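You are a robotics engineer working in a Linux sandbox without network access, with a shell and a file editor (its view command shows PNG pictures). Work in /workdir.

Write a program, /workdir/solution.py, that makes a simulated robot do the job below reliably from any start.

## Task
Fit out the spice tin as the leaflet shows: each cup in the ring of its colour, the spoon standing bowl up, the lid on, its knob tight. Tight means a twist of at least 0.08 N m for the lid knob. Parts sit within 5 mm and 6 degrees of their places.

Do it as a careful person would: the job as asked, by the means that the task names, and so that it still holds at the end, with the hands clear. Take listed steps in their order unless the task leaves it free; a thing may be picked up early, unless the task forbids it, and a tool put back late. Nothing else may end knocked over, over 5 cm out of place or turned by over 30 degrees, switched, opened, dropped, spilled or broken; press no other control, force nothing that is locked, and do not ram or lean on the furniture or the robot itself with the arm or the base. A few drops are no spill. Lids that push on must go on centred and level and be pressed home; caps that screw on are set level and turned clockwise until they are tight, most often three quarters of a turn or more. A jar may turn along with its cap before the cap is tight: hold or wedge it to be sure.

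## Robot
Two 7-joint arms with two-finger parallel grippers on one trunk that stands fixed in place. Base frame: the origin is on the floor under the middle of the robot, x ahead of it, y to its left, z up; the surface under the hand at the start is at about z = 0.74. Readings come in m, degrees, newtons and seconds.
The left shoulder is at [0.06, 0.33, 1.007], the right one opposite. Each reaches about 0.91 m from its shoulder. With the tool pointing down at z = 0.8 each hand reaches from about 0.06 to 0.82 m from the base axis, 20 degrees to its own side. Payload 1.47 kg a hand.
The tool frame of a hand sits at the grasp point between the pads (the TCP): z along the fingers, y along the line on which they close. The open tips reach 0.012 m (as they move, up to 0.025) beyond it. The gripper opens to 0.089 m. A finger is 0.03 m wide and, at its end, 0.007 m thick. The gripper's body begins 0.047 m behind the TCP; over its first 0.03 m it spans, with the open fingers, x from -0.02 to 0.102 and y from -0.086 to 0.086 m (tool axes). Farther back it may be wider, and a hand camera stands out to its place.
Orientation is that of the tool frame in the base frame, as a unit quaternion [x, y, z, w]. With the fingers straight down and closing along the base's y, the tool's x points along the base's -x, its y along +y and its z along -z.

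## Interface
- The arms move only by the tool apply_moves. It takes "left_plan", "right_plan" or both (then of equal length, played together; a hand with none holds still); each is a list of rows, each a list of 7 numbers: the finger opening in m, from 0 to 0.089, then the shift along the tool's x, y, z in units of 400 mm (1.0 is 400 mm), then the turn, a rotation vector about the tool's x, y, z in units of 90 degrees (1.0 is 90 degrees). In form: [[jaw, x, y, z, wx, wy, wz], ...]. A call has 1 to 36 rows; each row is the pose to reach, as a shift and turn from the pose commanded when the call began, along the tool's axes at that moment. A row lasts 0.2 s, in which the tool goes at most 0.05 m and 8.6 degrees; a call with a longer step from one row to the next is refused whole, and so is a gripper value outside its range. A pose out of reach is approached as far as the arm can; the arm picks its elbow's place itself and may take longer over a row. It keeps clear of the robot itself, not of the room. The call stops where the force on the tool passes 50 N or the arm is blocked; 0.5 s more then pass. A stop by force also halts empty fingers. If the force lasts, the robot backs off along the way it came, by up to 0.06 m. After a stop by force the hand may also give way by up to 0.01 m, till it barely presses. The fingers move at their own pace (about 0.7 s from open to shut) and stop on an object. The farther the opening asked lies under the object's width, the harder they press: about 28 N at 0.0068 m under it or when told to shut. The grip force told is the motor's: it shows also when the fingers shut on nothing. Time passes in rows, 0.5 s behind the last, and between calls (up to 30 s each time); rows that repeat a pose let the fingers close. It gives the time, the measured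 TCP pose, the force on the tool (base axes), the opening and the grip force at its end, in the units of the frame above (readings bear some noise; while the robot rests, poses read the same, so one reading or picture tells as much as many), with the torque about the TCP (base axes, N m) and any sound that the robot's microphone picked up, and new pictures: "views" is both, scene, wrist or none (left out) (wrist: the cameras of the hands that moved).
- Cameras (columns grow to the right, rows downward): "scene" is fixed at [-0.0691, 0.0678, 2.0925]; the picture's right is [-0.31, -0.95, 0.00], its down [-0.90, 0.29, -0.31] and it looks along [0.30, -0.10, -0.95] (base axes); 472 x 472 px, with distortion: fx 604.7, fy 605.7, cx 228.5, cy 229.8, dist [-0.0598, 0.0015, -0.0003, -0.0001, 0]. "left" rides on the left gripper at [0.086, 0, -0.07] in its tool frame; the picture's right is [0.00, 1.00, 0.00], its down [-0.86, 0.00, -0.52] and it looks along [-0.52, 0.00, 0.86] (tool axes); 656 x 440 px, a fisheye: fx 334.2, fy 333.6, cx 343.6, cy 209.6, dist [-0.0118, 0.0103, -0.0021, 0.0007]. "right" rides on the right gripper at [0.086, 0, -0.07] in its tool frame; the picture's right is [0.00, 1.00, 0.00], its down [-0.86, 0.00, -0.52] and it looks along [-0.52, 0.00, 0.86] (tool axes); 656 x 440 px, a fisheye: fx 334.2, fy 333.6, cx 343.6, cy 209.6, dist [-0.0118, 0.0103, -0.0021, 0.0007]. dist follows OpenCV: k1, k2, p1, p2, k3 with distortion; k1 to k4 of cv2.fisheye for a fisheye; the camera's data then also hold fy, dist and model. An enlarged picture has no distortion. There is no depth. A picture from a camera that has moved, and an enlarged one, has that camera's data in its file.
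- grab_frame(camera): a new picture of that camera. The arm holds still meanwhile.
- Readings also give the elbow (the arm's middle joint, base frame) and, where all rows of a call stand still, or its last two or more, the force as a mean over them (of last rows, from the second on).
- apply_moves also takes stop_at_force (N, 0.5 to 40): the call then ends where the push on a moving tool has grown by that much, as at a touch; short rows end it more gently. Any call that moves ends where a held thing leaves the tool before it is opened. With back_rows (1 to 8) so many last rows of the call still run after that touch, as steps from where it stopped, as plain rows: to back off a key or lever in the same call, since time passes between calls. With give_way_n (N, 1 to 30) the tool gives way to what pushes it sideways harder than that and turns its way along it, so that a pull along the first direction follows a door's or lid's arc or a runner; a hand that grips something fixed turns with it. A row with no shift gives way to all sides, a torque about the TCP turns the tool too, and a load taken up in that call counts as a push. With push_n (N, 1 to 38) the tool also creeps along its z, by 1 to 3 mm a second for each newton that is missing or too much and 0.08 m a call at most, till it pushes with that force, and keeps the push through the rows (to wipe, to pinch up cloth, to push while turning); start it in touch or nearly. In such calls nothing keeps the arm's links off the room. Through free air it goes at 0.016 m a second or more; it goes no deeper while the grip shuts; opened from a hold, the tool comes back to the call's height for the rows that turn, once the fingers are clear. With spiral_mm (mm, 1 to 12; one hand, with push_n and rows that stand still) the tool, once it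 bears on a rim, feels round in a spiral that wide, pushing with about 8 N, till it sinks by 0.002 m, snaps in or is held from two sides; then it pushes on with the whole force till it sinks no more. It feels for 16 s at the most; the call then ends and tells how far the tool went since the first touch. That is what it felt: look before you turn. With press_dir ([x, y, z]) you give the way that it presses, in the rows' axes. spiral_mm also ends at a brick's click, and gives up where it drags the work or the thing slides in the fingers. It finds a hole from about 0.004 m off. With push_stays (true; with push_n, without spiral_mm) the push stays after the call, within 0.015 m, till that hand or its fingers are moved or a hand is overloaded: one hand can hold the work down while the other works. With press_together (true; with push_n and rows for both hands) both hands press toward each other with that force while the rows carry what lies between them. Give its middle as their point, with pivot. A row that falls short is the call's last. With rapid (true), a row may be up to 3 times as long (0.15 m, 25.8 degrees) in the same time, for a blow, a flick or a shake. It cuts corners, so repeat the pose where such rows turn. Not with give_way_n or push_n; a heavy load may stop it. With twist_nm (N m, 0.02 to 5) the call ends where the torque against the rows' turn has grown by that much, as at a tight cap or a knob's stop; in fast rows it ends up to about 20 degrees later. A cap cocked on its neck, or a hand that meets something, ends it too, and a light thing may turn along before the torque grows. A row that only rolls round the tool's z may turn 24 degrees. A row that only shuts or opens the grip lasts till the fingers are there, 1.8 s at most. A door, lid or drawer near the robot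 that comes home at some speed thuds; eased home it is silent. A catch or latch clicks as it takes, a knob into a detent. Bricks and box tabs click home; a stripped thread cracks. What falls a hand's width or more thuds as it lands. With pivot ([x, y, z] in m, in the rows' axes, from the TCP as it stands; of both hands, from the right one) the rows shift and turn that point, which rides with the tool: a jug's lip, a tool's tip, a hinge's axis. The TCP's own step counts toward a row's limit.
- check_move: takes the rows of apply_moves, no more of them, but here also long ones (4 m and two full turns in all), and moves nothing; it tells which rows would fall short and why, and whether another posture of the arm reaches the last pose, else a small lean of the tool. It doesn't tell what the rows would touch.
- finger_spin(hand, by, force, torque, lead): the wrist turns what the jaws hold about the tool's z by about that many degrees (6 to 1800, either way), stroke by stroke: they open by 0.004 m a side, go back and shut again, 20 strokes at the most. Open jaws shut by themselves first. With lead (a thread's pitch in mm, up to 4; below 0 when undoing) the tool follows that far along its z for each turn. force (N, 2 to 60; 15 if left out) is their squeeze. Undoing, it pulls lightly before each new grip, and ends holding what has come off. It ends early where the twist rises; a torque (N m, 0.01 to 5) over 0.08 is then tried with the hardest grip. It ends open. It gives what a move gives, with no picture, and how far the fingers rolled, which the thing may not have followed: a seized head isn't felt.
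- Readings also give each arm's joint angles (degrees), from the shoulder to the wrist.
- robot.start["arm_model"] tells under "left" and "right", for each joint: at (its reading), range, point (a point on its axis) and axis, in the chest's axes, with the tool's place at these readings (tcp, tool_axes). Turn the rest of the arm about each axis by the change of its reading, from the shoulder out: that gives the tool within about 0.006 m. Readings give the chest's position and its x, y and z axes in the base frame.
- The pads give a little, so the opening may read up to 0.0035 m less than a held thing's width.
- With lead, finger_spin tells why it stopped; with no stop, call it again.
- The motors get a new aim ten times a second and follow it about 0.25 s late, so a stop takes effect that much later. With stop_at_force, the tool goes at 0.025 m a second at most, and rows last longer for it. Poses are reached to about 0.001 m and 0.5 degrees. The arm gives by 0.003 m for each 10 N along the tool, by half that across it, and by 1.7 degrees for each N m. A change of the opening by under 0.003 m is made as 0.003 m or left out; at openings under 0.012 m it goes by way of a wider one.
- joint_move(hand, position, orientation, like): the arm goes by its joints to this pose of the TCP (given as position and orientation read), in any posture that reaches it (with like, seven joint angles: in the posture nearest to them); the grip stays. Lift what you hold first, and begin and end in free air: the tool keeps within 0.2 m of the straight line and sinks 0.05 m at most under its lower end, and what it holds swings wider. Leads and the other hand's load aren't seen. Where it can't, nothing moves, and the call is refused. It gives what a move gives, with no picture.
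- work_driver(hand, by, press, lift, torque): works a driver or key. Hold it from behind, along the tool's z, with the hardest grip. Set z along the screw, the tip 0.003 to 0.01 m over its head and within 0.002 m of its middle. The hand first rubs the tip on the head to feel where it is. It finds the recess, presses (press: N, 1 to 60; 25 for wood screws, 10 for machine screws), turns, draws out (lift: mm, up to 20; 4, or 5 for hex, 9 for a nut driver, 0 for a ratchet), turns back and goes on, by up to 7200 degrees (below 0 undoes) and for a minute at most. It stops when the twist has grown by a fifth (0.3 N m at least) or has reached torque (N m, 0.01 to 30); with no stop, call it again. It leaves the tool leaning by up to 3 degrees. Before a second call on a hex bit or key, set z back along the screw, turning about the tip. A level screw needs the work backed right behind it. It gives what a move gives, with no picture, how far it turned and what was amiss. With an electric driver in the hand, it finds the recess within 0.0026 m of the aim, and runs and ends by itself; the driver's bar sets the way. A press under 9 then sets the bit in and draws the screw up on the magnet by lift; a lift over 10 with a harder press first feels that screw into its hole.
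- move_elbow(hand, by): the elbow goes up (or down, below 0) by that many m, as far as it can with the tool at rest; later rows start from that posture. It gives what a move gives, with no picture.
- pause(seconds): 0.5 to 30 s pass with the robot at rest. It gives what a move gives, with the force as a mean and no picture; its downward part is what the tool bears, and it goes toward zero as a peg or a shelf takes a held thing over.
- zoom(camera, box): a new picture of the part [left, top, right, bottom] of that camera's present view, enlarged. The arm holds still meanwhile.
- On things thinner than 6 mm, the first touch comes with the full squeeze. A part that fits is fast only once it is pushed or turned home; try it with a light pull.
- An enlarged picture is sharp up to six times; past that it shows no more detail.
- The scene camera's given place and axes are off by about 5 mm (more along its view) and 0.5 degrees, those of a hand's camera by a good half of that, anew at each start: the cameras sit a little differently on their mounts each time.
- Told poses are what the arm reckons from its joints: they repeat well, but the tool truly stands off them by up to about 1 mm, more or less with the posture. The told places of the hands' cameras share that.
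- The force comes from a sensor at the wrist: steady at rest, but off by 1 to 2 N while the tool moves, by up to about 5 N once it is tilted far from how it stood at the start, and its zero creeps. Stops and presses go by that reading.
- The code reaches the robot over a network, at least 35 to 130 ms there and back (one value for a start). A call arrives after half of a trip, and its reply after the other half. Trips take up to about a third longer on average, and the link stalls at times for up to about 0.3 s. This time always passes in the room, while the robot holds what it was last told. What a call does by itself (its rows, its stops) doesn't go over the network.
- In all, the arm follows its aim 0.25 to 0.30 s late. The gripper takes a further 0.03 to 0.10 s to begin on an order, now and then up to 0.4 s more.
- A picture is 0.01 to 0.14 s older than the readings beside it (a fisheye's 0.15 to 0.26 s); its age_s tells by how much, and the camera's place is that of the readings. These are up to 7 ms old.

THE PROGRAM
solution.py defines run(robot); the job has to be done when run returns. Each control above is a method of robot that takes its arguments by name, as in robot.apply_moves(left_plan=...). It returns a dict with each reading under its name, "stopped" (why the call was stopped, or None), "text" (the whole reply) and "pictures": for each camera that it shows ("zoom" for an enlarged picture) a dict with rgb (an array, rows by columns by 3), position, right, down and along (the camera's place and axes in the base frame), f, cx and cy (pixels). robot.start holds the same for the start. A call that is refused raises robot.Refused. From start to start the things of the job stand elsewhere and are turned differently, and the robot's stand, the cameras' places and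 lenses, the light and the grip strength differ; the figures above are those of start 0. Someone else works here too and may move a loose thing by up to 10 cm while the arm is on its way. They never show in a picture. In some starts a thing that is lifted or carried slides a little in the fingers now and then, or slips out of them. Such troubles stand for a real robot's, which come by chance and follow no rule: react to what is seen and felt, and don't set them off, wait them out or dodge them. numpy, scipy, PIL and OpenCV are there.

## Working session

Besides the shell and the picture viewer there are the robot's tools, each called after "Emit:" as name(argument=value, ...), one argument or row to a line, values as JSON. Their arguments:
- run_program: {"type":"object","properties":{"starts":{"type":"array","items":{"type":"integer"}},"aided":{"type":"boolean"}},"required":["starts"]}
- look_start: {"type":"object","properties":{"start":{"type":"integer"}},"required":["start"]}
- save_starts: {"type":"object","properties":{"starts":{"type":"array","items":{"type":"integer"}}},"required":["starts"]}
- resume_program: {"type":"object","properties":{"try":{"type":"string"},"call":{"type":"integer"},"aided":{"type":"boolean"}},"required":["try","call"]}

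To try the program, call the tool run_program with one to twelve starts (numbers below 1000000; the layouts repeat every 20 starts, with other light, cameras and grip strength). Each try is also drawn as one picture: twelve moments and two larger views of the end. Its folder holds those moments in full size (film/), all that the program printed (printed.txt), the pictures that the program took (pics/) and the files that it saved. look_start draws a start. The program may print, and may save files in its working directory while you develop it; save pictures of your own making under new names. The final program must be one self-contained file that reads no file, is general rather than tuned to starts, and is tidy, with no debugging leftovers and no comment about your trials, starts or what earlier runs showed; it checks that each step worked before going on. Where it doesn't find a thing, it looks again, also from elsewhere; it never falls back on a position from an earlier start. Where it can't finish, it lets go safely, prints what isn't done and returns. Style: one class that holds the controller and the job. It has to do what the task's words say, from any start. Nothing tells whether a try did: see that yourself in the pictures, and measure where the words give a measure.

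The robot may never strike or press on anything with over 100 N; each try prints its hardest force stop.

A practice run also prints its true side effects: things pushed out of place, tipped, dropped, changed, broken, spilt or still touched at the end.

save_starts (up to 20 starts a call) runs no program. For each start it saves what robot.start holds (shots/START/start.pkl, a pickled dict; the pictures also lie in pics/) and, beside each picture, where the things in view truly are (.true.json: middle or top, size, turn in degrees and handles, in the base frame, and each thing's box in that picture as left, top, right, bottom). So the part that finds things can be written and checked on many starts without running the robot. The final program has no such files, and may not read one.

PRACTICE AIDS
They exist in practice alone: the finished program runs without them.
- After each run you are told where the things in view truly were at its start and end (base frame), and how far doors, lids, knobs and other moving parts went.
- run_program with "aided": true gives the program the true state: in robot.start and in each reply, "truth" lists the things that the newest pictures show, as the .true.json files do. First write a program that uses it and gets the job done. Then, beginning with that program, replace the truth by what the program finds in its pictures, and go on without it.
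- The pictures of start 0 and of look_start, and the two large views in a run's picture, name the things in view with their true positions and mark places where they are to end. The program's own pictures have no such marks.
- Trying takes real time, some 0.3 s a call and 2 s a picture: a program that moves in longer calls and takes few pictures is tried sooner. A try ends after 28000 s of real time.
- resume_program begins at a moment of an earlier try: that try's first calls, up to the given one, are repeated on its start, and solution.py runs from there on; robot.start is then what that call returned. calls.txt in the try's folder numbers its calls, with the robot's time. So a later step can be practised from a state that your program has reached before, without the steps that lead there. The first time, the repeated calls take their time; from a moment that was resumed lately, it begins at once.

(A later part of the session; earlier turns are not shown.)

```bash
cd /workdir && cat src/c_vision.py src/d_fit.py
```

```text
class SpiceTinJob:
    """Sees with the two hand cameras, moves the two arms and does the job."""

    def __init__(self, robot):
        self.robot = robot
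        self.state = dict(robot.start)
        self.jaw = {hand: OPEN for hand in SIDE}
        self.things, self.placed, self.held = {}, [], None
        self.calibrated, self.surveys, self.board, self.screwed = set(), 0, None, 0.0
        self.mount = {hand: (CAMERA_PLACE, CAMERA_AXES) for hand in SIDE}

    # ------------------------------------------------------------------ pictures

    def pose(self, hand):
        return (np.array(self.state[hand + "_position"]),
                Rotation.from_quat(self.state[hand + "_orientation"]).as_matrix())

    def gap(self, hand):
        return self.state[hand + "_finger_gap"]

    def make_view(self, hand, picture):
        """A picture with its lens, its edges and the place of the hand that took it."""
        image = np.sqrt(picture["rgb"].astype(np.float32) + 6.0) * 16.0
        view = SimpleNamespace(
            hand=hand, rgb=picture["rgb"].astype(np.float32), image=image, gap=self.gap(hand), tool=self.pose(hand),
            focal=np.array([picture["f"], picture.get("fy", picture["f"])]),
            centre=np.array([picture["cx"], picture["cy"]]), dist=picture.get("dist"),
            fisheye=picture.get("model") == "fisheye")
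        view.scale = max(1.0, 0.6 * picture["f"] / self.robot.start["pictures"][hand]["f"]) ** 0.5
        view.edges = self.edge_field(image, view.scale)
        self.place_camera(view)
        return view

    def place_camera(self, view):
        """Puts the view's camera on its mount and blanks out the gripper."""
        place, axes = self.mount[view.hand]
        position, rotation = view.tool
        view.position, view.axes = position + rotation @ place, rotation @ axes
        view.clear = np.full(view.rgb.shape[:2], 255, np.uint8)
        inner, tip = view.gap / 2, tip_reach(view.gap)
        blocks = [[(x, side * y, tip + z) for x in (-half, half) for y, z in profile]
                  for side in (-1, 1) for half, profile in (
                      (0.0165, [(inner - 0.001, 0.0), (inner + 0.008, 0.0), (inner + 0.008, -0.04),
                                (inner - 0.001, -0.04)]),
                      (0.009, [(inner, -0.007), (inner + 0.0155, -0.007), (inner + 0.0155, -0.04), (inner, -0.04)]),
                      (0.018, [(inner, -0.036), (inner + 0.018, -0.036), (inner + 0.05, -0.055), (0.09, -0.085),
                               (0.02, -0.085)]))]
        blocks.append([(x, y, z) for x in (-0.024, 0.024) for y in np.linspace(-0.06, 0.06, 7)
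                       for z in (-0.044, -0.07)])
        for block in blocks:
            corners = self.project(view, position + np.array(block) @ rotation.T).clip(-3000, 3000)
            cv2.fillConvexPoly(view.clear, cv2.convexHull(corners.astype(np.int32)), 0)
        view.clear[cv2.blur(view.rgb.max(axis=2), (5, 5)) < 1.5] = 0
        view.clear = cv2.erode(view.clear, np.ones((5, 5)), borderValue=0)

    @staticmethod
    def edge_field(image, scale=1.0):
        """Per pixel the doubled angle of the colour edge as a vector, of length 1 where the edge is clear."""
        smooth = cv2.GaussianBlur(image, (0, 0), 0.8 * scale)
        gx, gy = (cv2.Sobel(smooth, -1, dx, 1 - dx) / 8 for dx in (1, 0))
        tensor = np.dstack([(gx * gx - gy * gy).sum(2), 2 * (gx * gy).sum(2), (gx * gx + gy * gy).sum(2)])
        tensor = cv2.GaussianBlur(tensor, (0, 0), 0.7 * scale)
        return tensor[..., :2] / (tensor[..., 2:] + 25.0 / scale ** 2)

    @staticmethod
    def project(view, points, camera=None):
        position, axes = camera or (view.position, view.axes)
        local = (points - position) @ axes
        radius = np.hypot(local[..., 0], local[..., 1]) + 1e-12
        if view.fisheye:
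            angle = np.arctan2(radius, local[..., 2])
            spread = angle * np.polyval([*view.dist[::-1], 1.0], angle * angle) / radius
        else:
            spread = 1.0 / np.maximum(local[..., 2], 1e-4)
        return local[..., :2] * spread[..., None] * view.focal + view.centre

    @staticmethod
    def sample(image, pixels):
        flat = pixels.reshape(-1, pixels.shape[-2], 2).astype(np.float32)
        return cv2.remap(image, flat, None, cv2.INTER_LINEAR).reshape(*pixels.shape[:-1], *image.shape[2:])

    def image_normals(self, view, points, tangents, camera=None):
        pixels = self.project(view, points, camera)
        along = unit(self.project(view, points + 1e-4 * tangents, camera) - pixels)
        return pixels, along[:, ::-1] * [1, -1]

    def snap_to_edges(self, view, pixels, normals, reach, kinds):
        """Moves each pixel along its normal onto the best edge within reach; gives it a weight."""
        steps = np.arange(-reach - 3, reach + 3.01, 0.5) * view.scale
        line = pixels[:, None] + steps[:, None] * normals[:, None]
        across = normals[:, None, ::-1] * [1, -1] * view.scale
        profile = sum(self.sample(view.image, line + k * across) for k in (-1, 0, 1)) / 3
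        slope = 2 * gaussian_filter1d(profile, 1.6, axis=1, order=1)
        bend = 7 * gaussian_filter1d(profile.mean(2), 2.0, axis=1, order=2)
        strength = np.choose(np.reshape(kinds, (-1, 1)), [np.linalg.norm(slope, axis=2), -bend, slope.sum(2) / 1.7])
        merit = strength.clip(0) * (strength == maximum_filter(strength, (1, 3)))
        merit *= np.exp(-0.5 * (steps / view.scale / reach) ** 2) * (abs(steps) <= reach * view.scale)
        rows, best = np.arange(len(pixels)), merit.argmax(1).clip(1, len(steps) - 2)
        before, peak, after = (strength[rows, best + k] for k in (-1, 0, 1))
        shift = steps[best] + 0.25 * view.scale * (before - after) / np.minimum(before - 2 * peak + after, -1e-6)
        weight = np.minimum(peak / 8.0, 1.0) * (merit[rows, best] > 0)
        return pixels + (shift * (weight > 0))[:, None] * normals, weight

    def calibrate(self, views):
        """Finds how a hand's camera sits on its mount from the outline of the open fingers."""
        rows = [np.r_[(np.add(a, np.subtract(b, a) * t) / 1000 + [0, views[0].gap / 2, tip_reach(OPEN)]) * mirror,
                      np.subtract(b, a) * mirror / 1000, out * mirror]
                for mirror in np.array([[1, 1, 1], [1, -1, 1]]) for a, b, out, count in FINGER_EDGES
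                for t in np.linspace(0, 1, count)]
        points, tangents, outward = np.split(np.array(rows), 3, axis=1)

        def camera(x):
            return CAMERA_PLACE + x[3:], Rotation.from_rotvec(x[:3]).as_matrix() @ CAMERA_AXES

        def outline(x):
            pixels, normals = self.image_normals(views[0], points, unit(tangents), camera(x))
            out = self.project(views[0], points + 1e-4 * outward, camera(x)) - pixels
            return pixels, normals * np.sign((normals * out).sum(1))[:, None]

        x = np.zeros(6)
        normals = outline(x)[1]
        grey = cv2.GaussianBlur(np.mean([view.image.mean(2) for view in views], axis=0), (0, 0), 1.0)
        shifts = np.mgrid[-12:13, -12:13, -12:13].reshape(3, -1).T / 1000
        pixels = self.project(views[0], points - shifts[:, None], camera(x))
        contrast = self.sample(grey, pixels + 2.5 * normals) - self.sample(grey, pixels - 2.5 * normals)
        x[3:] = shifts[np.clip(contrast, -30, 30).mean(1).argmax()]
        for reach in (4, 2, 1.5):
            pixels, normals = outline(x)
            found, weight = map(np.array, zip(*[self.snap_to_edges(view, pixels, normals, reach, BRIGHTENING)
                                                for view in views]))

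            def misfit(x):
                off = ((self.project(views[0], points, camera(x)) - found) * normals).sum(2) * weight
                return np.r_[off.ravel() / len(views) ** 0.5, x[:3] / 0.01, x[3:] / 0.008]

            fit = least_squares(misfit, x, loss="soft_l1", f_scale=0.3, x_scale=1e-3)
            x = fit.x
        off = abs(((self.project(views[0], points, camera(x)) - found) * normals).sum(2))
        self.mount[views[0].hand] = camera(x)
        for view in views:
            self.place_camera(view)
        return np.mean((off < 0.7) & (weight > 0.5))

    # ------------------------------------------------------------------ finding parts

    def in_tin(self, position):
        return "tin" in self.things and apart(position, self.things["tin"].position) < TIN.radius

    def hidden(self, view, points, shown):
        """Which points the gripper, the tin or a cup hides from a view."""
        hidden = self.sample(view.clear, self.project(view, points)) < 255
        rays = (view.position - points) / np.maximum(view.position[2] - points[:, 2:], 1e-3)
        for name, thing in self.things.items():
            if name == shown or (thing.part is not CUP and thing.part is not TIN):
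                continue
            low, high = (points + rays * np.maximum(thing.position[2] + z - points[:, 2:], 0)
                         for z in (0.0, thing.part.height))
            way = (high - low)[:, :2]
            share = np.clip(((thing.position - low)[:, :2] * way).sum(1) / ((way * way).sum(1) + 1e-12), 0, 1)
            behind = apart(low + share[:, None] * (high - low), thing.position) < thing.part.radius + 0.001
            if thing.part is TIN:
                behind &= np.maximum(apart(low, thing.position), apart(high, thing.position)) > TIN.radius - 0.002
            hidden |= behind & (points[:, 2] < thing.position[2] + thing.part.height - 0.003)
        return hidden

    def outline(self, view, thing):
        """The points of a thing's outline that a view shows, with their tangents and kinds."""
        eye = (view.position - thing.position) @ thing.rotation
        rows = thing.part.rows
        facing = (unit(eye - rows[:, :3]) * rows[:, 6:9]).sum(1)
        rows = [rows[facing > 0.2]]
        for radius, bottom, top in thing.part.walls:
            if np.hypot(*eye[:2]) > 2 * radius:
                for side in (-1, 1):
                    out = heading(bearing(eye) + side * np.degrees(np.arccos(radius / np.hypot(*eye[:2]))))
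                    rows += [np.r_[radius * out + z * UP, UP, out, EDGE][None] for z in np.arange(bottom, top, 0.003)]
        if thing.part.shell is not None:
            shell = thing.part.shell
            pixels = self.project(view, thing.position + shell @ thing.rotation.T).astype(np.float32)
            corners = shell[cv2.convexHull(pixels, returnPoints=False).ravel()]
            sides = np.roll(corners, -1, axis=0) - corners
            rows.append(np.c_[corners + sides / 2, unit(sides), np.zeros((len(sides), 3)), [EDGE] * len(sides)])
        rows = np.vstack(rows)
        points, tangents = thing.position + rows[:, :3] @ thing.rotation.T, rows[:, 3:6] @ thing.rotation.T
        seen = ~self.hidden(view, points, thing.name) if len(rows) else []
        return points[seen], tangents[seen], rows[seen, 9].astype(int)

    def fit(self, guess, views, free=SLIDES, reaches=WIDE):
        """Shifts and turns a thing till its outline lies on the views' edges; scores the match from 0 to 1."""
        thing = SimpleNamespace(**vars(guess))
        for reach in reaches:
            pivot = thing.position + thing.rotation[:, 2] * thing.part.pivot
            slopes, offs, weights = [], [], []
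            for view in views:
                points, tangents, kinds = self.outline(view, thing)
                if len(points) > 5:
                    pixels, normals = self.image_normals(view, points, tangents)
                    found, weight = self.snap_to_edges(view, pixels, normals, reach, kinds)
                    moves = [np.tile(axis, (len(points), 1)) for axis in LEVEL]
                    moves += [np.cross(axis, points - pivot) for axis in LEVEL]
                    moved = self.project(view, points + 1e-5 * np.array(moves)[free])
                    slopes.append(((moved - pixels) * normals).sum(2).T / 1e-5 / view.scale)
                    offs.append(((found - pixels) * normals).sum(1) / view.scale)
                    weights.append(weight)
            if not slopes:
                break
            slopes, offs, weights = map(np.concatenate, (slopes, offs, weights))
            stiffness, step = np.diag(np.array([4e4] * 3 + [30.0] * 3)[free]), np.zeros(6)
            for spread in np.geomspace(reach, max(0.4, reach / 5), 6):
                trust = weights / (1 + ((offs - slopes @ step[free]) / spread) ** 2) ** 2
                step[free] = np.linalg.solve(slopes.T * trust @ slopes + stiffness, slopes.T * trust @ offs)
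            change = Rotation.from_rotvec(step[3:]).as_matrix()
            thing.position = pivot + step[:3] + change @ (thing.position - pivot)
            thing.rotation = change @ thing.rotation
        floor = BOARD if self.in_tin(thing.position) else TABLE
        thing.score, thing.seen = self.match(thing, views) if lowest(thing) > floor - 0.006 else (0.0, 0.0)
        return thing

    def match(self, thing, views):
        """The share of a thing's shown outline that lies on edges, and how many outlines' worth is shown."""
        hits, shown = 0.0, 0
        for view in views:
            points, tangents, kinds = self.outline(view, thing)
            if len(points) > 5:
                pixels, normals = self.image_normals(view, points, tangents)
                found, weight = self.snap_to_edges(view, pixels, normals, 2.0, kinds)
                doubled = np.c_[normals[:, 0] ** 2 - normals[:, 1] ** 2, 2 * normals.prod(axis=1)]
                along = (unit(self.sample(view.edges, pixels)) * doubled).sum(1) > 0.75
                near = np.linalg.norm(found - pixels, axis=1) < view.scale
                hits, shown = hits + (np.minimum(2 * weight, 1) * near * along).sum(), shown + len(points)
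        return hits / (shown + 10), shown / len(thing.part.rows)

    def ring_map(self, views, radii, height, grid):
        """For each cell of a grid, how well the views show circles of these radii round it at this height."""
        cell = grid[1, 0, 0] - grid[0, 0, 0]
        size = int(max(radii) / cell) + 3
        dy, dx = np.meshgrid(*[np.arange(-size, size + 1.0)] * 2)
        ring = sum(np.exp(-0.5 * (np.hypot(dx, dy) - radius / cell) ** 2 / 0.5) for radius in radii)
        ring, angle = ring / ring.sum(), 2 * np.arctan2(dx, dy)
        edges, seen = 0.0, 0.0
        for view in views:
            points = np.dstack([grid, np.full(grid.shape[:2], height)])
            pixels = self.project(view, points)
            clear = (self.sample(view.clear, pixels) == 255) * np.clip(
                1.4 - apart(points, view.position) / (view.position[2] - height), 0, 1).astype(np.float32)
            edges = edges + self.edge_field(self.sample(view.image, pixels)) * clear[..., None]
            seen = seen + clear
        hits = sum(cv2.filter2D(edges[..., k], -1, ring * wave(angle), borderType=cv2.BORDER_CONSTANT)
                   for k, wave in enumerate((np.cos, np.sin)))
        return hits / (cv2.filter2D(seen, -1, ring, borderType=cv2.BORDER_CONSTANT) + 0.4)

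    @staticmethod
    def peaks(scores, count, spacing=9):
        cells = np.argwhere((scores == maximum_filter(scores, spacing)) & (scores > 0.05))
        return [tuple(cell) for cell in cells[np.argsort(-scores[tuple(cells.T)])[:count]]]

    def hue(self, thing, rows, views):
        """The colour of a thing's surface at these points, or NaN where no view shows them."""
        points, facing = thing.position + rows[:, :3] @ thing.rotation.T, rows[:, 6:9] @ thing.rotation.T
        colours = []
        for view in views:
            seen = ~self.hidden(view, points, thing.name) & ((unit(view.position - points) * facing).sum(1) > 0.25)
            if seen.sum() > 5:
                colours.append(np.median(self.sample(view.rgb, self.project(view, points[seen])), axis=0))
        red, green, blue = np.log(np.median(colours, axis=0) + 8) if colours else [np.nan] * 3
        return np.array([red - green, green - blue, max(red, green, blue)])

    def band_misfits(self, cup, views):
        """How far a cup's band lies from each of the seven colours; a fallen cup's is lit from above like a ring."""
        hue = self.hue(cup, np.vstack([circle(0.0248, z, 36, WALL) for z in (0.024, 0.028, 0.032)]), views)
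        hues = [BAND_HUES, (BAND_HUES + RING_HUES) / 2, RING_HUES][:3 if tilt_of(cup.rotation) > FALLEN else 1]
        return np.nan_to_num(np.linalg.norm((hue - np.array(hues)) / HUE_SPREAD, axis=2).min(axis=0), nan=6.0)

    def vacant(self, scores, radius, spare=()):
        """Blanks a map of the table where known things, but for those spared, leave no room for this radius."""
        for name, thing in self.things.items():
            if name not in spare:
                scores[apart(TABLE_GRID, thing.position[:2]) < 0.9 * thing.part.radius + 0.8 * radius] = 0
        return scores

    def candidates(self, name, shape, views, count, foot=BOARD, spare=()):
        """The places at which a part with its foot at this height is most likely to stand."""
        radii, height = shape.mark
        scores = self.vacant(self.ring_map(views, radii, foot + height, TABLE_GRID), shape.radius, spare)
        return [thing_at(name, shape, [*TABLE_GRID[cell], foot]) for cell in self.peaks(scores, count)]

    def find(self, guesses, views, free=SLIDES):
        """Notes the guess that fits best, if it fits well enough."""
        found = best_of(self.fit(guess, views, free, NEAR) for guess in guesses)
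        if found and found.score > found.part.sure:
            self.things[found.name] = found

    def fit_standing(self, thing, views):
        """Fits a thing as standing flat on the board, unless it fits much better raised, sunk or leaning."""
        top = thing.position + thing.part.height * thing.rotation[:, 2]
        flat = thing_at(thing.name, thing.part, [*top[:2], BOARD], turn(UP, bearing(thing.rotation[:, 0])))
        spins = SPINS if thing.part is FRAME else []
        flat, loose = self.fit(flat, views, SLIDES + spins), self.fit(thing, views, TIPS + spins)
        return loose if loose.score > flat.score + 0.1 else flat

    def fit_cup(self, guess, views):
        """Fits a cup that stands upright or leans, as one does that stands on the board's edge."""
        cup = self.fit(guess, views, TIPS)
        rim = guess.position + (CUP.height - 0.004) * UP
        leans = [turn(heading(direction), 18) for direction in range(0, 360, 90)] if cup.score < 0.62 else []
        return best_of([cup] + [self.fit(thing_at(guess.name, CUP, rim - CUP.height * lean[:, 2], lean), views, TIPS)
                                for lean in leans])

    def upright_cups(self, views, count):
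        """The cups that stand on the board or in the tin and, if those are too few, on the table."""
        cups, fits = [], []
        spare = ["tin", "frame"] if "frame" in self.placed else []
        for foot in (BOARD, TABLE):
            clear = [cup for cup in cups if cup.score > 0.56]
            if len(clear) < count:
                guesses = self.candidates("cup", CUP, views, count + 3, foot, spare)
                fits += [self.fit_cup(guess, views) for guess in guesses
                         if all(apart(cup.position, guess.position) > 0.02 for cup in clear)]
                cups = []
                for cup in sorted(fits, key=lambda thing: -thing.score):
                    if cup.score > 0.42 and all(apart(cup.position, other.position) > 0.035 for other in cups):
                        cups.append(cup)
        return cups

    def find_cups(self, views, colours):
        """Tells the cups apart by their bands; one that is in the tin can only be the first that is due."""
        cups = self.upright_cups(views, len(colours))
        columns = [list(RINGS).index(colour) for colour in colours]
        costs = np.full((len(cups) + len(colours), len(colours)), 75.0)
        for row, cup in enumerate(cups):
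            misfits = self.band_misfits(cup, views)[columns]
            if self.in_tin(cup.position):
                misfits[0] = 0.0
            costs[row] = misfits ** 2 + 100 * (misfits > 5.5) + 200 * (1 - cup.score) ** 2
        for row, column in zip(*linear_sum_assignment(costs)):
            if row < len(cups):
                cups[row].name = colours[column]
                self.things[colours[column]] = cups[row]

    def fit_fallen(self, name, shape, middle, views):
        """The best fits of a part round a point, from all the postures that it may have fallen into."""
        shown = [view for view in views if not self.hidden(view, middle[None] + shape.radius * UP, name)[0]]
        near = sorted(shown, key=lambda view: np.linalg.norm(view.position - middle))[:3]
        rough = [self.fit(thing_at(name, shape, middle - shape.height / 2 * posture[:, 2], posture), near,
                          TIPS + SPINS, (8, 5, 3)) for posture in POSTURES]
        return [self.fit(thing, views, TIPS + SPINS) for thing in sorted(rough, key=lambda thing: -thing.score)[:4]]

    def find_fallen(self, name, shape, views):
        """Seeks a cup or the knob in any posture, on the table, in the tin or on top of other things."""
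        self.things.pop(name, None)
        fits = []
        for height, count, spare in ((1.4 * shape.radius, 10, ["tin", "frame"]), (0.075, 3, self.things)):
            scores = self.ring_map(views, shape.radius * np.array([0.88, 1.0, 1.12]), BOARD + height, TABLE_GRID)
            scores[TABLE_GRID[..., 0] > self.things["tin"].position[0] + 0.14] = 0
            for cell in self.peaks(self.vacant(scores, shape.radius, spare), count, 15):
                fits += self.fit_fallen(name, shape, np.r_[TABLE_GRID[cell], BOARD + height - 0.005], views)
        for thing in fits:
            if shape is CUP:
                thing.score -= 0.04 * self.band_misfits(thing, views)[list(RINGS).index(name)]
        found = best_of(thing for thing in fits if all(
            np.linalg.norm(middle_of(thing) - middle_of(other)) > 0.025
            for other in self.things.values() if other.part is CUP))
        if found and found.score > 0.25:
            self.things[name] = found

    def find_frame(self, views):
        """Finds the seven rings, then by their colours which way round the frame lies."""
        rings = self.ring_map(views, FRAME.mark[0], BOARD + FRAME.height, TABLE_GRID)
        guesses = []
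        for yaw in range(0, 60, 3):
            shifts = np.round(np.array(list(RINGS.values())) @ turn(UP, yaw).T * 1000).astype(int)
            scores = self.vacant(sum(np.roll(rings, -shift[:2], (0, 1)) for shift in shifts), 0.08, ["tin"])
            cell = np.unravel_index(scores.argmax(), scores.shape)
            guesses.append((scores[cell], yaw, cell))
        _, yaw, cell = max(guesses)
        frame = self.fit(thing_at("frame", FRAME, [*TABLE_GRID[cell], BOARD], turn(UP, yaw)), views, TIPS + SPINS)

        def misfit(turned):
            hues = [self.hue(turned, circle(0.0286, 0.016, 24, centre=ring[:2]), views) for ring in RINGS.values()]
            return np.nansum(((hues - RING_HUES) / HUE_SPREAD) ** 2)

        turns = [thing_at("frame", FRAME, frame.position, frame.rotation @ turn(UP, 60 * k)) for k in range(6)]
        self.find([min(turns, key=misfit)], views, TIPS + SPINS)
```

```bash
cd /workdir && cat src/e_motion.py src/f_hands.py
```

```text
    # ------------------------------------------------------------------ motion

    def call(self, control, **arguments):
        reply = getattr(self.robot, control)(**arguments)
        self.state.update(reply)
        if self.held:
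            position, rotation = self.pose(self.held.hand)
            thing = self.things[self.held.name]
            thing.position, thing.rotation = position + rotation @ self.held.offset, rotation @ self.held.rotation
        return reply

    def picture(self, hand, around=None, radius=0.03):
        """A new view from a hand, enlarged round a point if one is given."""
        if around is None:
            return self.make_view(hand, self.robot.grab_frame(camera=hand)["pictures"][hand])
        whole = self.make_view(hand, self.robot.start["pictures"][hand])
        half = max(55.0, whole.focal[0] * radius / np.linalg.norm(around - whole.position))
        middle = self.project(whole, around).clip(half, np.array(whole.rgb.shape[1::-1]) - half - 1)
        box = [int(edge) for edge in (*(middle - half), *(middle + half))]
        return self.make_view(hand, self.robot.zoom(camera=hand, box=box)["pictures"]["zoom"])

    @staticmethod
    def easy_yaw(hand, position):
        """The yaw at which the wrist stands in the middle of its range."""
        return bearing(position - SHOULDER * [1, SIDE[hand], 1]) + 180.0 * SIDE[hand]

    def path(self, hand, position, rotation, step):
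        """Poses on the straight way to a goal, the wrist turning the way that its range allows."""
        here, now = self.pose(hand)
        (yaw0, lean0), (yaw1, lean1) = yaw_and_lean(now), yaw_and_lean(rotation)
        near0 = self.easy_yaw(hand, here) + SIDE[hand] * self.state[hand + "_joint angles"][6]
        near1 = self.easy_yaw(hand, position)
        yaw0, yaw1 = near0 + wrap(yaw0 - near0), near1 + wrap(yaw1 - near1)
        if abs(wrap(yaw1 - yaw0)) < 15:
            yaw1 = yaw0 + wrap(yaw1 - yaw0)
        angle = abs(yaw1 - yaw0) + np.degrees(np.linalg.norm(lean1 - lean0))
        count = int(np.ceil(max(np.linalg.norm(position - here) / step, angle / 8.0, 1)))
        strides = [1.0] * count
        if step > 0.02 and count > 2:
            strides = [0.25, 0.5, 0.75, *strides[3:], 0.75, 0.5, 0.25]
        return [(here + t * (position - here), tool_pose(yaw0 + t * (yaw1 - yaw0), lean0 + t * (lean1 - lean0)))
                for t in np.cumsum(strides) / sum(strides)]

    def rows(self, hand, poses):
        here, now = self.pose(hand)
        return [[self.jaw[hand], *((position - here) @ now / 0.4).tolist(),
                 *(Rotation.from_matrix(now.T @ rotation).as_rotvec(degrees=True) / 90).tolist()]
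                for position, rotation in poses]

    def go(self, hand, position, rotation=None, jaw=None, step=0.045, rest=1, **options):
        """Moves straight to a pose; False if the move was stopped on the way."""
        position = np.array(position, float)
        rotation = self.pose(hand)[1] if rotation is None else rotation
        if jaw is not None:
            self.jaw[hand] = float(min(jaw, OPEN))
        poses = self.path(hand, position, rotation, step)
        while poses:
            count = 20 if len(poses) > 22 else len(poses)
            leg, poses = poses[:count], poses[count:]
            rows = self.rows(hand, leg + leg[-1:] * (0 if poses else rest))
            if self.call("apply_moves", **{hand + "_plan": rows}, **options)["stopped"]:
                return False
            if poses:
                poses = self.path(hand, position, rotation, step)
        return True

    def reach(self, hand, position, rotation=None, jaw=None, slack=0.002, **options):
        """Moves straight to a pose and makes sure that the hand is there."""
        rotation = self.pose(hand)[1] if rotation is None else rotation
        for _ in range(3):
            if not self.go(hand, position, rotation, jaw, **options):
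                raise Trouble(f"the {hand} arm was stopped: {self.state['stopped']}")
            here, now = self.pose(hand)
            if np.linalg.norm(here - position) < slack and angle_between(now, rotation) < 1.0 + 300 * slack:
                return
        if np.linalg.norm(here - position) > 2 * slack or angle_between(now, rotation) > 3.0 + 300 * slack:
            raise Trouble(f"the {hand} arm fell short")

    def cruise(self, hand):
        """The height at which the hand and what it holds pass over everything on the board."""
        if not self.held or self.held.hand != hand:
            tops = [middle_of(thing)[2] + thing.part.height / 2 + 0.045 for thing in self.things.values()]
            return max([BOARD + (0.13 if "spoon" in self.placed else 0.11), *tops])
        hang = self.held.offset[2] + 0.025 * (1 + self.held.rotation[2, 2])
        return BOARD + (0.097 if "lid" in self.placed else 0.08) + hang

    def rise(self, hand, height, step=0.03):
        here = self.pose(hand)[0]
        if here[2] < height - 0.004:
            self.reach(hand, [*here[:2], height], slack=0.01, step=step, rest=0)

    def travel(self, hand, position, rotation, jaw=None, slack=0.002):
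        """Goes to a pose over the tops of all things, with the other hand out of the way."""
        self.park(OTHER[hand])
        step = 0.035 if self.held else 0.045
        if apart(self.pose(hand)[0], position) > 0.015 or angle_between(self.pose(hand)[1], rotation) > 10:
            self.rise(hand, self.cruise(hand))
            if position[2] < self.cruise(hand) - 0.004:
                self.reach(hand, [*position[:2], self.cruise(hand)], rotation, jaw, 0.01, step=step, rest=0)
        self.reach(hand, position, rotation, jaw, slack, step=step, rest=2)

    def parked(self, hand):
        return np.linalg.norm(self.pose(hand)[0] - PARKING * [1, SIDE[hand], 1]) < 0.05

    def winding(self, hand):
        """How far the arm has swung its elbow round from the easy posture on its ways."""
        return abs(self.state[hand + "_joint angles"][0] - EASY_POSTURE[0])

    def park(self, hand):
        """Takes an empty hand aside and unwinds its arm there."""
        place = PARKING * [1, SIDE[hand], 1]
        rotation = tool_pose(self.easy_yaw(hand, place) - 100 * SIDE[hand])
        if not self.parked(hand):
            self.rise(hand, self.cruise(hand))
            self.reach(hand, place, rotation, OPEN, 0.02, rest=0)
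            if self.winding(hand) > 25:
                self.call("joint_move", hand=hand, position=place.tolist(), like=EASY_POSTURE,
                          orientation=Rotation.from_matrix(rotation).as_quat().tolist())

    def fingers(self, hand, jaw):
        self.jaw[hand] = float(min(jaw, OPEN))
        self.call("apply_moves", **{hand + "_plan": [[self.jaw[hand]] + [0.0] * 6] * 3})

    def roll(self, hand, degrees, count, rest=0, **options):
        """Turns the tool about its own axis, clockwise as seen from above; False if that was stopped."""
        rows = [[self.jaw[hand], 0.0, 0.0, 0.0, 0.0, 0.0, degrees * k / count / 90] for k in range(1, count + 1)]
        return not self.call("apply_moves", **{hand + "_plan": rows + rows[-1:] * rest}, **options)["stopped"]

    # ------------------------------------------------------------------ taking and putting

    def strain(self, hand, position, rotation):
        """What a pose costs in stretch, wrist turn and nearness to the robot or the leaflet."""
        stretch = apart(position, SHOULDER[:2] * [1, SIDE[hand]])
        wrist = abs(wrap(yaw_and_lean(rotation)[0] - self.easy_yaw(hand, position)))
        camera = position + rotation @ [0.102, 0.0, -0.06]
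        return (15 * max(0.0, stretch - 0.55) + 200 * max(0.0, stretch - 0.7) + max(0.0, wrist - 110) / 20
                + max(0.0, wrist - 140) + 30 * max(0.0, camera[0] - self.things["tin"].position[0] - 0.1)
                + 20 * max(0.0, 0.19 - camera[0]))

    def crowding(self, name, position, rotation):
        """What it costs that the gripper, open for a thing, comes near to other things in this pose."""
        tip, half = tip_reach(GRIPS[name].opening), GRIPS[name].opening / 2
        finger = [(0.015, 0.007, z) for z in np.arange(0, -0.037, -0.007)] + [(0.016, 0.016, -0.036)]
        finger += [(0.008, 0.014, z) for z in np.arange(-0.008, -0.03, -0.007)] + [(0.018, 0.045, -0.052)]
        points = [(x, side * (half + y), tip + z) for side in (-1, 1) for wide, y, z in finger
                  for x in (-wide, 0.0, wide)]
        points += [(x, y, -0.047) for x in (-0.02, 0.04, 0.1) for y in np.linspace(-0.086, 0.086, 7)]
        points += [(-0.05, y, z) for y in (-0.04, 0.0, 0.04) for z in np.arange(-0.08, -0.21, -0.03)]
        points = position + np.array(points) @ rotation.T
        room = 1.0
        for thing in self.things.values():
            if thing.name != name:
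                beside = apart(points, middle_of(thing)) - thing.part.radius
                over = points[:, 2] - middle_of(thing)[2] - thing.part.height / 2
                room = min(room, np.maximum(abs(beside) if thing.part is TIN else beside, 2 * over).min())
        return 150 * max(0.0, 0.018 - room) + 2000 * max(0.0, 0.002 - room)

    def grip_place(self, thing, rotation, aside=0.0):
        """The TCP's place for a grip, with the thing that far along the tool's x from the pads' middle.
        Fingers that come from a thing's side reach past its axis, as far as the ground lets them."""
        hold, axis = GRIPS[thing.name], thing.rotation[:, 2]
        tips = thing.position + hold.tips * axis
        if axis @ rotation[:, 2] > -np.cos(np.radians(FALLEN)):
            tips = middle_of(thing) + 0.007 * abs(axis @ rotation[:, 0]) * axis + 0.008 * rotation[:, 2]
            tips[2] = max(tips[2], lowest(thing) + 0.003 + 0.015 * abs(rotation[2, 0]))
        return tips - rotation @ [aside, 0.0, tip_reach(hold.width)]

    @staticmethod
    def grips_across(thing):
        """The tool's rotations for a grip on a round part: along its axis or, if it leans, pitched against that."""
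        leaning = tilt_of(thing.rotation) > 7
        for turned in range(0, 360, 15):
            matched = tool_pose(turned, lean_of(thing.rotation[:, 2]) * leaning)
            for pitch in range(-20, 151, 10) if leaning else (0,):
                rotation = matched @ turn([0, 1, 0], pitch)
                if tilt_of(-rotation) < 34 and (pitch == 0 or abs(rotation[2, 1]) < 0.25):
                    yield turned, rotation, 5 * bool(pitch) + abs(pitch) / 15

    def option(self, hand, thing, rotation, cost=0.0, aside=0.0, **more):
        position = self.grip_place(thing, rotation, aside)
        cost += self.strain(hand, position, rotation) + self.crowding(thing.name, position, rotation)
        return SimpleNamespace(cost=cost, hand=hand, position=position, rotation=rotation, aside=aside, **more)

    def choose(self, options):
        """The cheapest of the options (with cost, hand, position, rotation) that its arm can get to."""
        for hand in SIDE:
            if self.winding(hand) > 90 and not self.held:
                self.park(hand)
        failed = []
        options = sorted(options, key=lambda option: option.cost)
        for option in options:
            if len(failed) > 40 or option.cost > options[0].cost + 40:
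                break
            if any(option.hand == other.hand and angle_between(option.rotation, other.rotation) < 45
                   and option.rotation[:, 2] @ other.rotation[:, 2] > 0.995 for other in failed):
                continue
            self.park(OTHER[option.hand])
            way = self.path(option.hand, option.position - 0.06 * option.rotation[:, 2], option.rotation, 0.045)
            rows = self.rows(option.hand, way[2::3] + [way[-1], (option.position, option.rotation)])
            if "fall short" not in self.robot.check_move(**{option.hand + "_plan": rows})["text"]:
                return option
            failed.append(option)
        raise Trouble("no arm gets to it")

    @staticmethod
    def proven(found):
        if found.score < found.part.sure or found.seen < 0.12:
            raise Trouble(f"{found.name} is not where it should be")
        return found

    def look_at(self, name, hand):
        """Finds a thing that stands free anew, near where it was last seen."""
        view = self.picture(hand)
        thing = self.proven(self.fit_standing(self.things[name], [view]))
        if thing.part is CUP:
            misfits = self.band_misfits(thing, [view])
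            if misfits[list(RINGS).index(name)] > misfits.min() + 3:
                raise Trouble("another cup stands in its place")
        return thing

    def approach(self, name, way, blind):
        """Brings the open fingers round a thing; unless blind, it looks again at each stage of the way down.
        Round a fallen thing the fingers go as far as its neighbours let them."""
        hand, hold, thing = way.hand, GRIPS[name], self.things[name]
        back, planned, fallen = -way.rotation[:, 2], thing.rotation, tilt_of(thing.rotation) > FALLEN
        above = way.position + back * (self.cruise(hand) - way.position[2]) / back[2]
        self.travel(hand, above, way.rotation, hold.opening, 0.004)
        for stage in range(5):
            if not blind and not fallen:
                thing = self.things[name] = self.look_at(name, hand)
            rotation = thing.rotation @ planned.T @ way.rotation if thing.part is FRAME else way.rotation
            place = self.grip_place(thing, rotation, way.aside)
            off = (place - self.pose(hand)[0]) @ rotation
            if np.linalg.norm(off[:2]) < 0.002 and abs(off[2]) < 0.003:
                return
            if stage == 0 or np.linalg.norm(off[:2]) > 0.004:
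                over = thing.part.height - hold.tips + 0.015 + 0.025 * (1 - back @ thing.rotation[:, 2])
                self.reach(hand, place + over * back, rotation, step=0.005, stop_at_force=8)
            elif not self.go(hand, place, rotation, step=0.005, rest=2, stop_at_force=4):
                if fallen and (self.pose(hand)[0] - place) @ back < 0.022:
                    return
                raise Trouble("the fingers met something")
        raise Trouble("it doesn't stay in its place")

    def take(self, name, way, blind=False):
        """Grips a thing and lifts it."""
        hand = way.hand
        self.approach(name, way, blind)
        self.pinch(name, hand)
        thing, (position, rotation) = self.things[name], self.pose(hand)
        offset = (thing.position - position) @ rotation
        offset[1] = -GRIPS[name].tips * thing.rotation[:, 2] @ rotation[:, 1]
        self.held = SimpleNamespace(name=name, hand=hand, offset=offset, rotation=rotation.T @ thing.rotation,
                                    gap=self.gap(hand), origin=thing_at(name, thing.part, thing.position,
                                                                        thing.rotation))
        self.reach(hand, position + 0.025 * UP, slack=0.004, step=0.008, rest=0)
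        self.check_grip()
        self.rise(hand, self.cruise(hand))
        self.check_grip()

    def pinch(self, name, hand):
        hold, fallen = GRIPS[name], tilt_of(self.things[name].rotation) > FALLEN
        self.fingers(hand, hold.squeeze)
        if abs(self.gap(hand) - hold.width) > (0.008 if fallen else 0.004 if hold.squeeze else 0.0025):
            raise Trouble("the fingers didn't shut on it")

    def holding(self):
        return self.held is not None and self.gap(self.held.hand) > self.held.gap - 0.002

    def check_grip(self):
        if not self.holding():
            raise Trouble("it has slipped out of the fingers")

    def look_in_hand(self, view):
        """Measures how the thing in hand sits in the fingers, between which it may have slid down."""
        thing = self.things[self.held.name]
        free = {"frame": TIPS + SPINS, "knob": RISES}.get(thing.name, TIPS)
        kept, *slid = [self.fit(thing_at(thing.name, thing.part, thing.position - way * UP, thing.rotation), [view],
                                free) for way in (0.0, 0.004, 0.008)]
        found = best_of(slid) if best_of(slid).score > kept.score + 0.03 else kept
        if found.score > thing.part.sure:
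            position, rotation = self.pose(self.held.hand)
            self.held.offset, self.held.rotation = (found.position - position) @ rotation, rotation.T @ found.rotation
            self.things[thing.name] = found

    def tool_for(self, foot, yaw):
        """The tool's pose, at about this yaw, that holds the thing in hand as upright as it can over a place."""
        lean = -lean_of(tool_pose(yaw) @ self.held.rotation[:, 2])
        rotation = tool_pose(yaw, unit(lean) * min(np.linalg.norm(lean), MOST_LEAN))
        return foot - rotation @ self.held.offset, rotation

    def lower(self, foot, yaw):
        """Lowers the thing in hand onto a place till it touches; tells how far over that place it stopped."""
        hand = self.held.hand
        position, rotation = self.tool_for(foot, yaw)
        self.reach(hand, [*position[:2], self.pose(hand)[0][2]], rotation, slack=0.001, step=0.015)
        for force in (3, 5):
            self.go(hand, position - 0.004 * UP, rotation, step=0.005, stop_at_force=force)
            self.check_grip()
            short = self.pose(hand)[0][2] - position[2]
            if short < 0.002:
                break
        return short

    def bring(self, foot, yaw, aim, play=0.0):
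        """Carries the thing in hand to a place, aims anew there and lowers it in; tries again if it meets an edge."""
        hand, name = self.held.hand, self.held.name
        for nudge in NUDGES:
            position, rotation = self.tool_for(foot, yaw)
            self.travel(hand, [*position[:2], self.cruise(hand)], rotation)
            self.check_grip()
            view = self.picture(hand)
            if name != "spoon":
                self.look_in_hand(view)
            if name == "frame":
                yaw = yaw_and_lean(self.pose(hand)[1])[0] - bearing(self.things[name].rotation[:, 0])
            foot = aim(view)
            end = foot + tool_pose(yaw) @ nudge + SPOON_DROP * (name == "spoon") * UP
            if self.lower(end, yaw) < max(play, GRIPS[name].play):
                return foot
            self.rise(hand, self.cruise(hand), step=0.015)
        raise Trouble("it doesn't go down into its place")

    def release(self, name, hand):
        self.held = None
        self.fingers(hand, GRIPS[name].release)
        self.rise(hand, self.pose(hand)[0][2] + 0.025, step=0.01)

    def free_spot(self, name):
        """A bare place on the board, among the things that stand on it, where both arms get to."""
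        spots = TABLE_GRID[::5, ::5].reshape(-1, 2)
        spots = spots[self.board.find_simplex(spots) >= 0]
        thing, tin = self.things[name], self.things["tin"].position
        room = np.min([apart(spots, other.position) - other.part.radius - thing.part.radius
                       for other in self.things.values() if other is not thing], axis=0)
        stretch = np.max([apart(spots, SHOULDER[:2] * [1, side]) for side in (-1, 1)], axis=0)
        cost = (20 * np.maximum(0.045 - room, 0) + 200 * np.maximum(0.01 - room, 0) + 4 * np.maximum(stretch - 0.62, 0)
                + 2 * np.maximum(0.33 - spots[:, 0], 0) + np.maximum(spots[:, 0] - tin[0], 0)
                + 0.3 * apart(spots, self.held.origin.position))
        return np.r_[spots[cost.argmin()], BOARD]

    def set_down(self, foot):
        """Stands the thing in hand upright at a place."""
        name, hand = self.held.name, self.held.hand
        self.rise(hand, self.cruise(hand))
        poses = [(yaw, *self.tool_for(foot, yaw)) for yaw in ((-90, 90) if name == "spoon" else range(0, 360, 15))]
        way = self.choose([SimpleNamespace(
            hand=hand, yaw=yaw, position=position, rotation=rotation,
            cost=self.strain(hand, position, rotation) + self.strain(hand, position - 0.25 * rotation[:, 2], rotation)
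            + self.crowding(name, position, rotation)) for yaw, position, rotation in poses])
        self.bring(foot, way.yaw, lambda _: foot, 0.0 if name == "spoon" else 0.03)
        self.release(name, hand)
        thing = self.things[name]
        self.things[name] = thing_at(name, thing.part, [*thing.position[:2], BOARD],
                                     turn(UP, bearing(thing.rotation[:, 0])))

    def let_go(self):
        """Frees both hands: what is still held goes back to where it stood, or to a bare place if it leant there."""
        if self.holding() and self.held.name == "spoon":
            self.set_down(self.things["holder"].position)
        elif self.holding():
            origin = self.held.origin
            upright = tilt_of(origin.rotation) < 3 and abs(origin.position[2] - BOARD) < 0.004
            self.set_down(origin.position if upright else self.free_spot(origin.name))
        self.held = None
        for hand in SIDE:
            if self.state[hand + "_gripper_force"] > 5:
                self.fingers(hand, self.gap(hand) + 0.008)
            self.rise(hand, self.cruise(hand))
```

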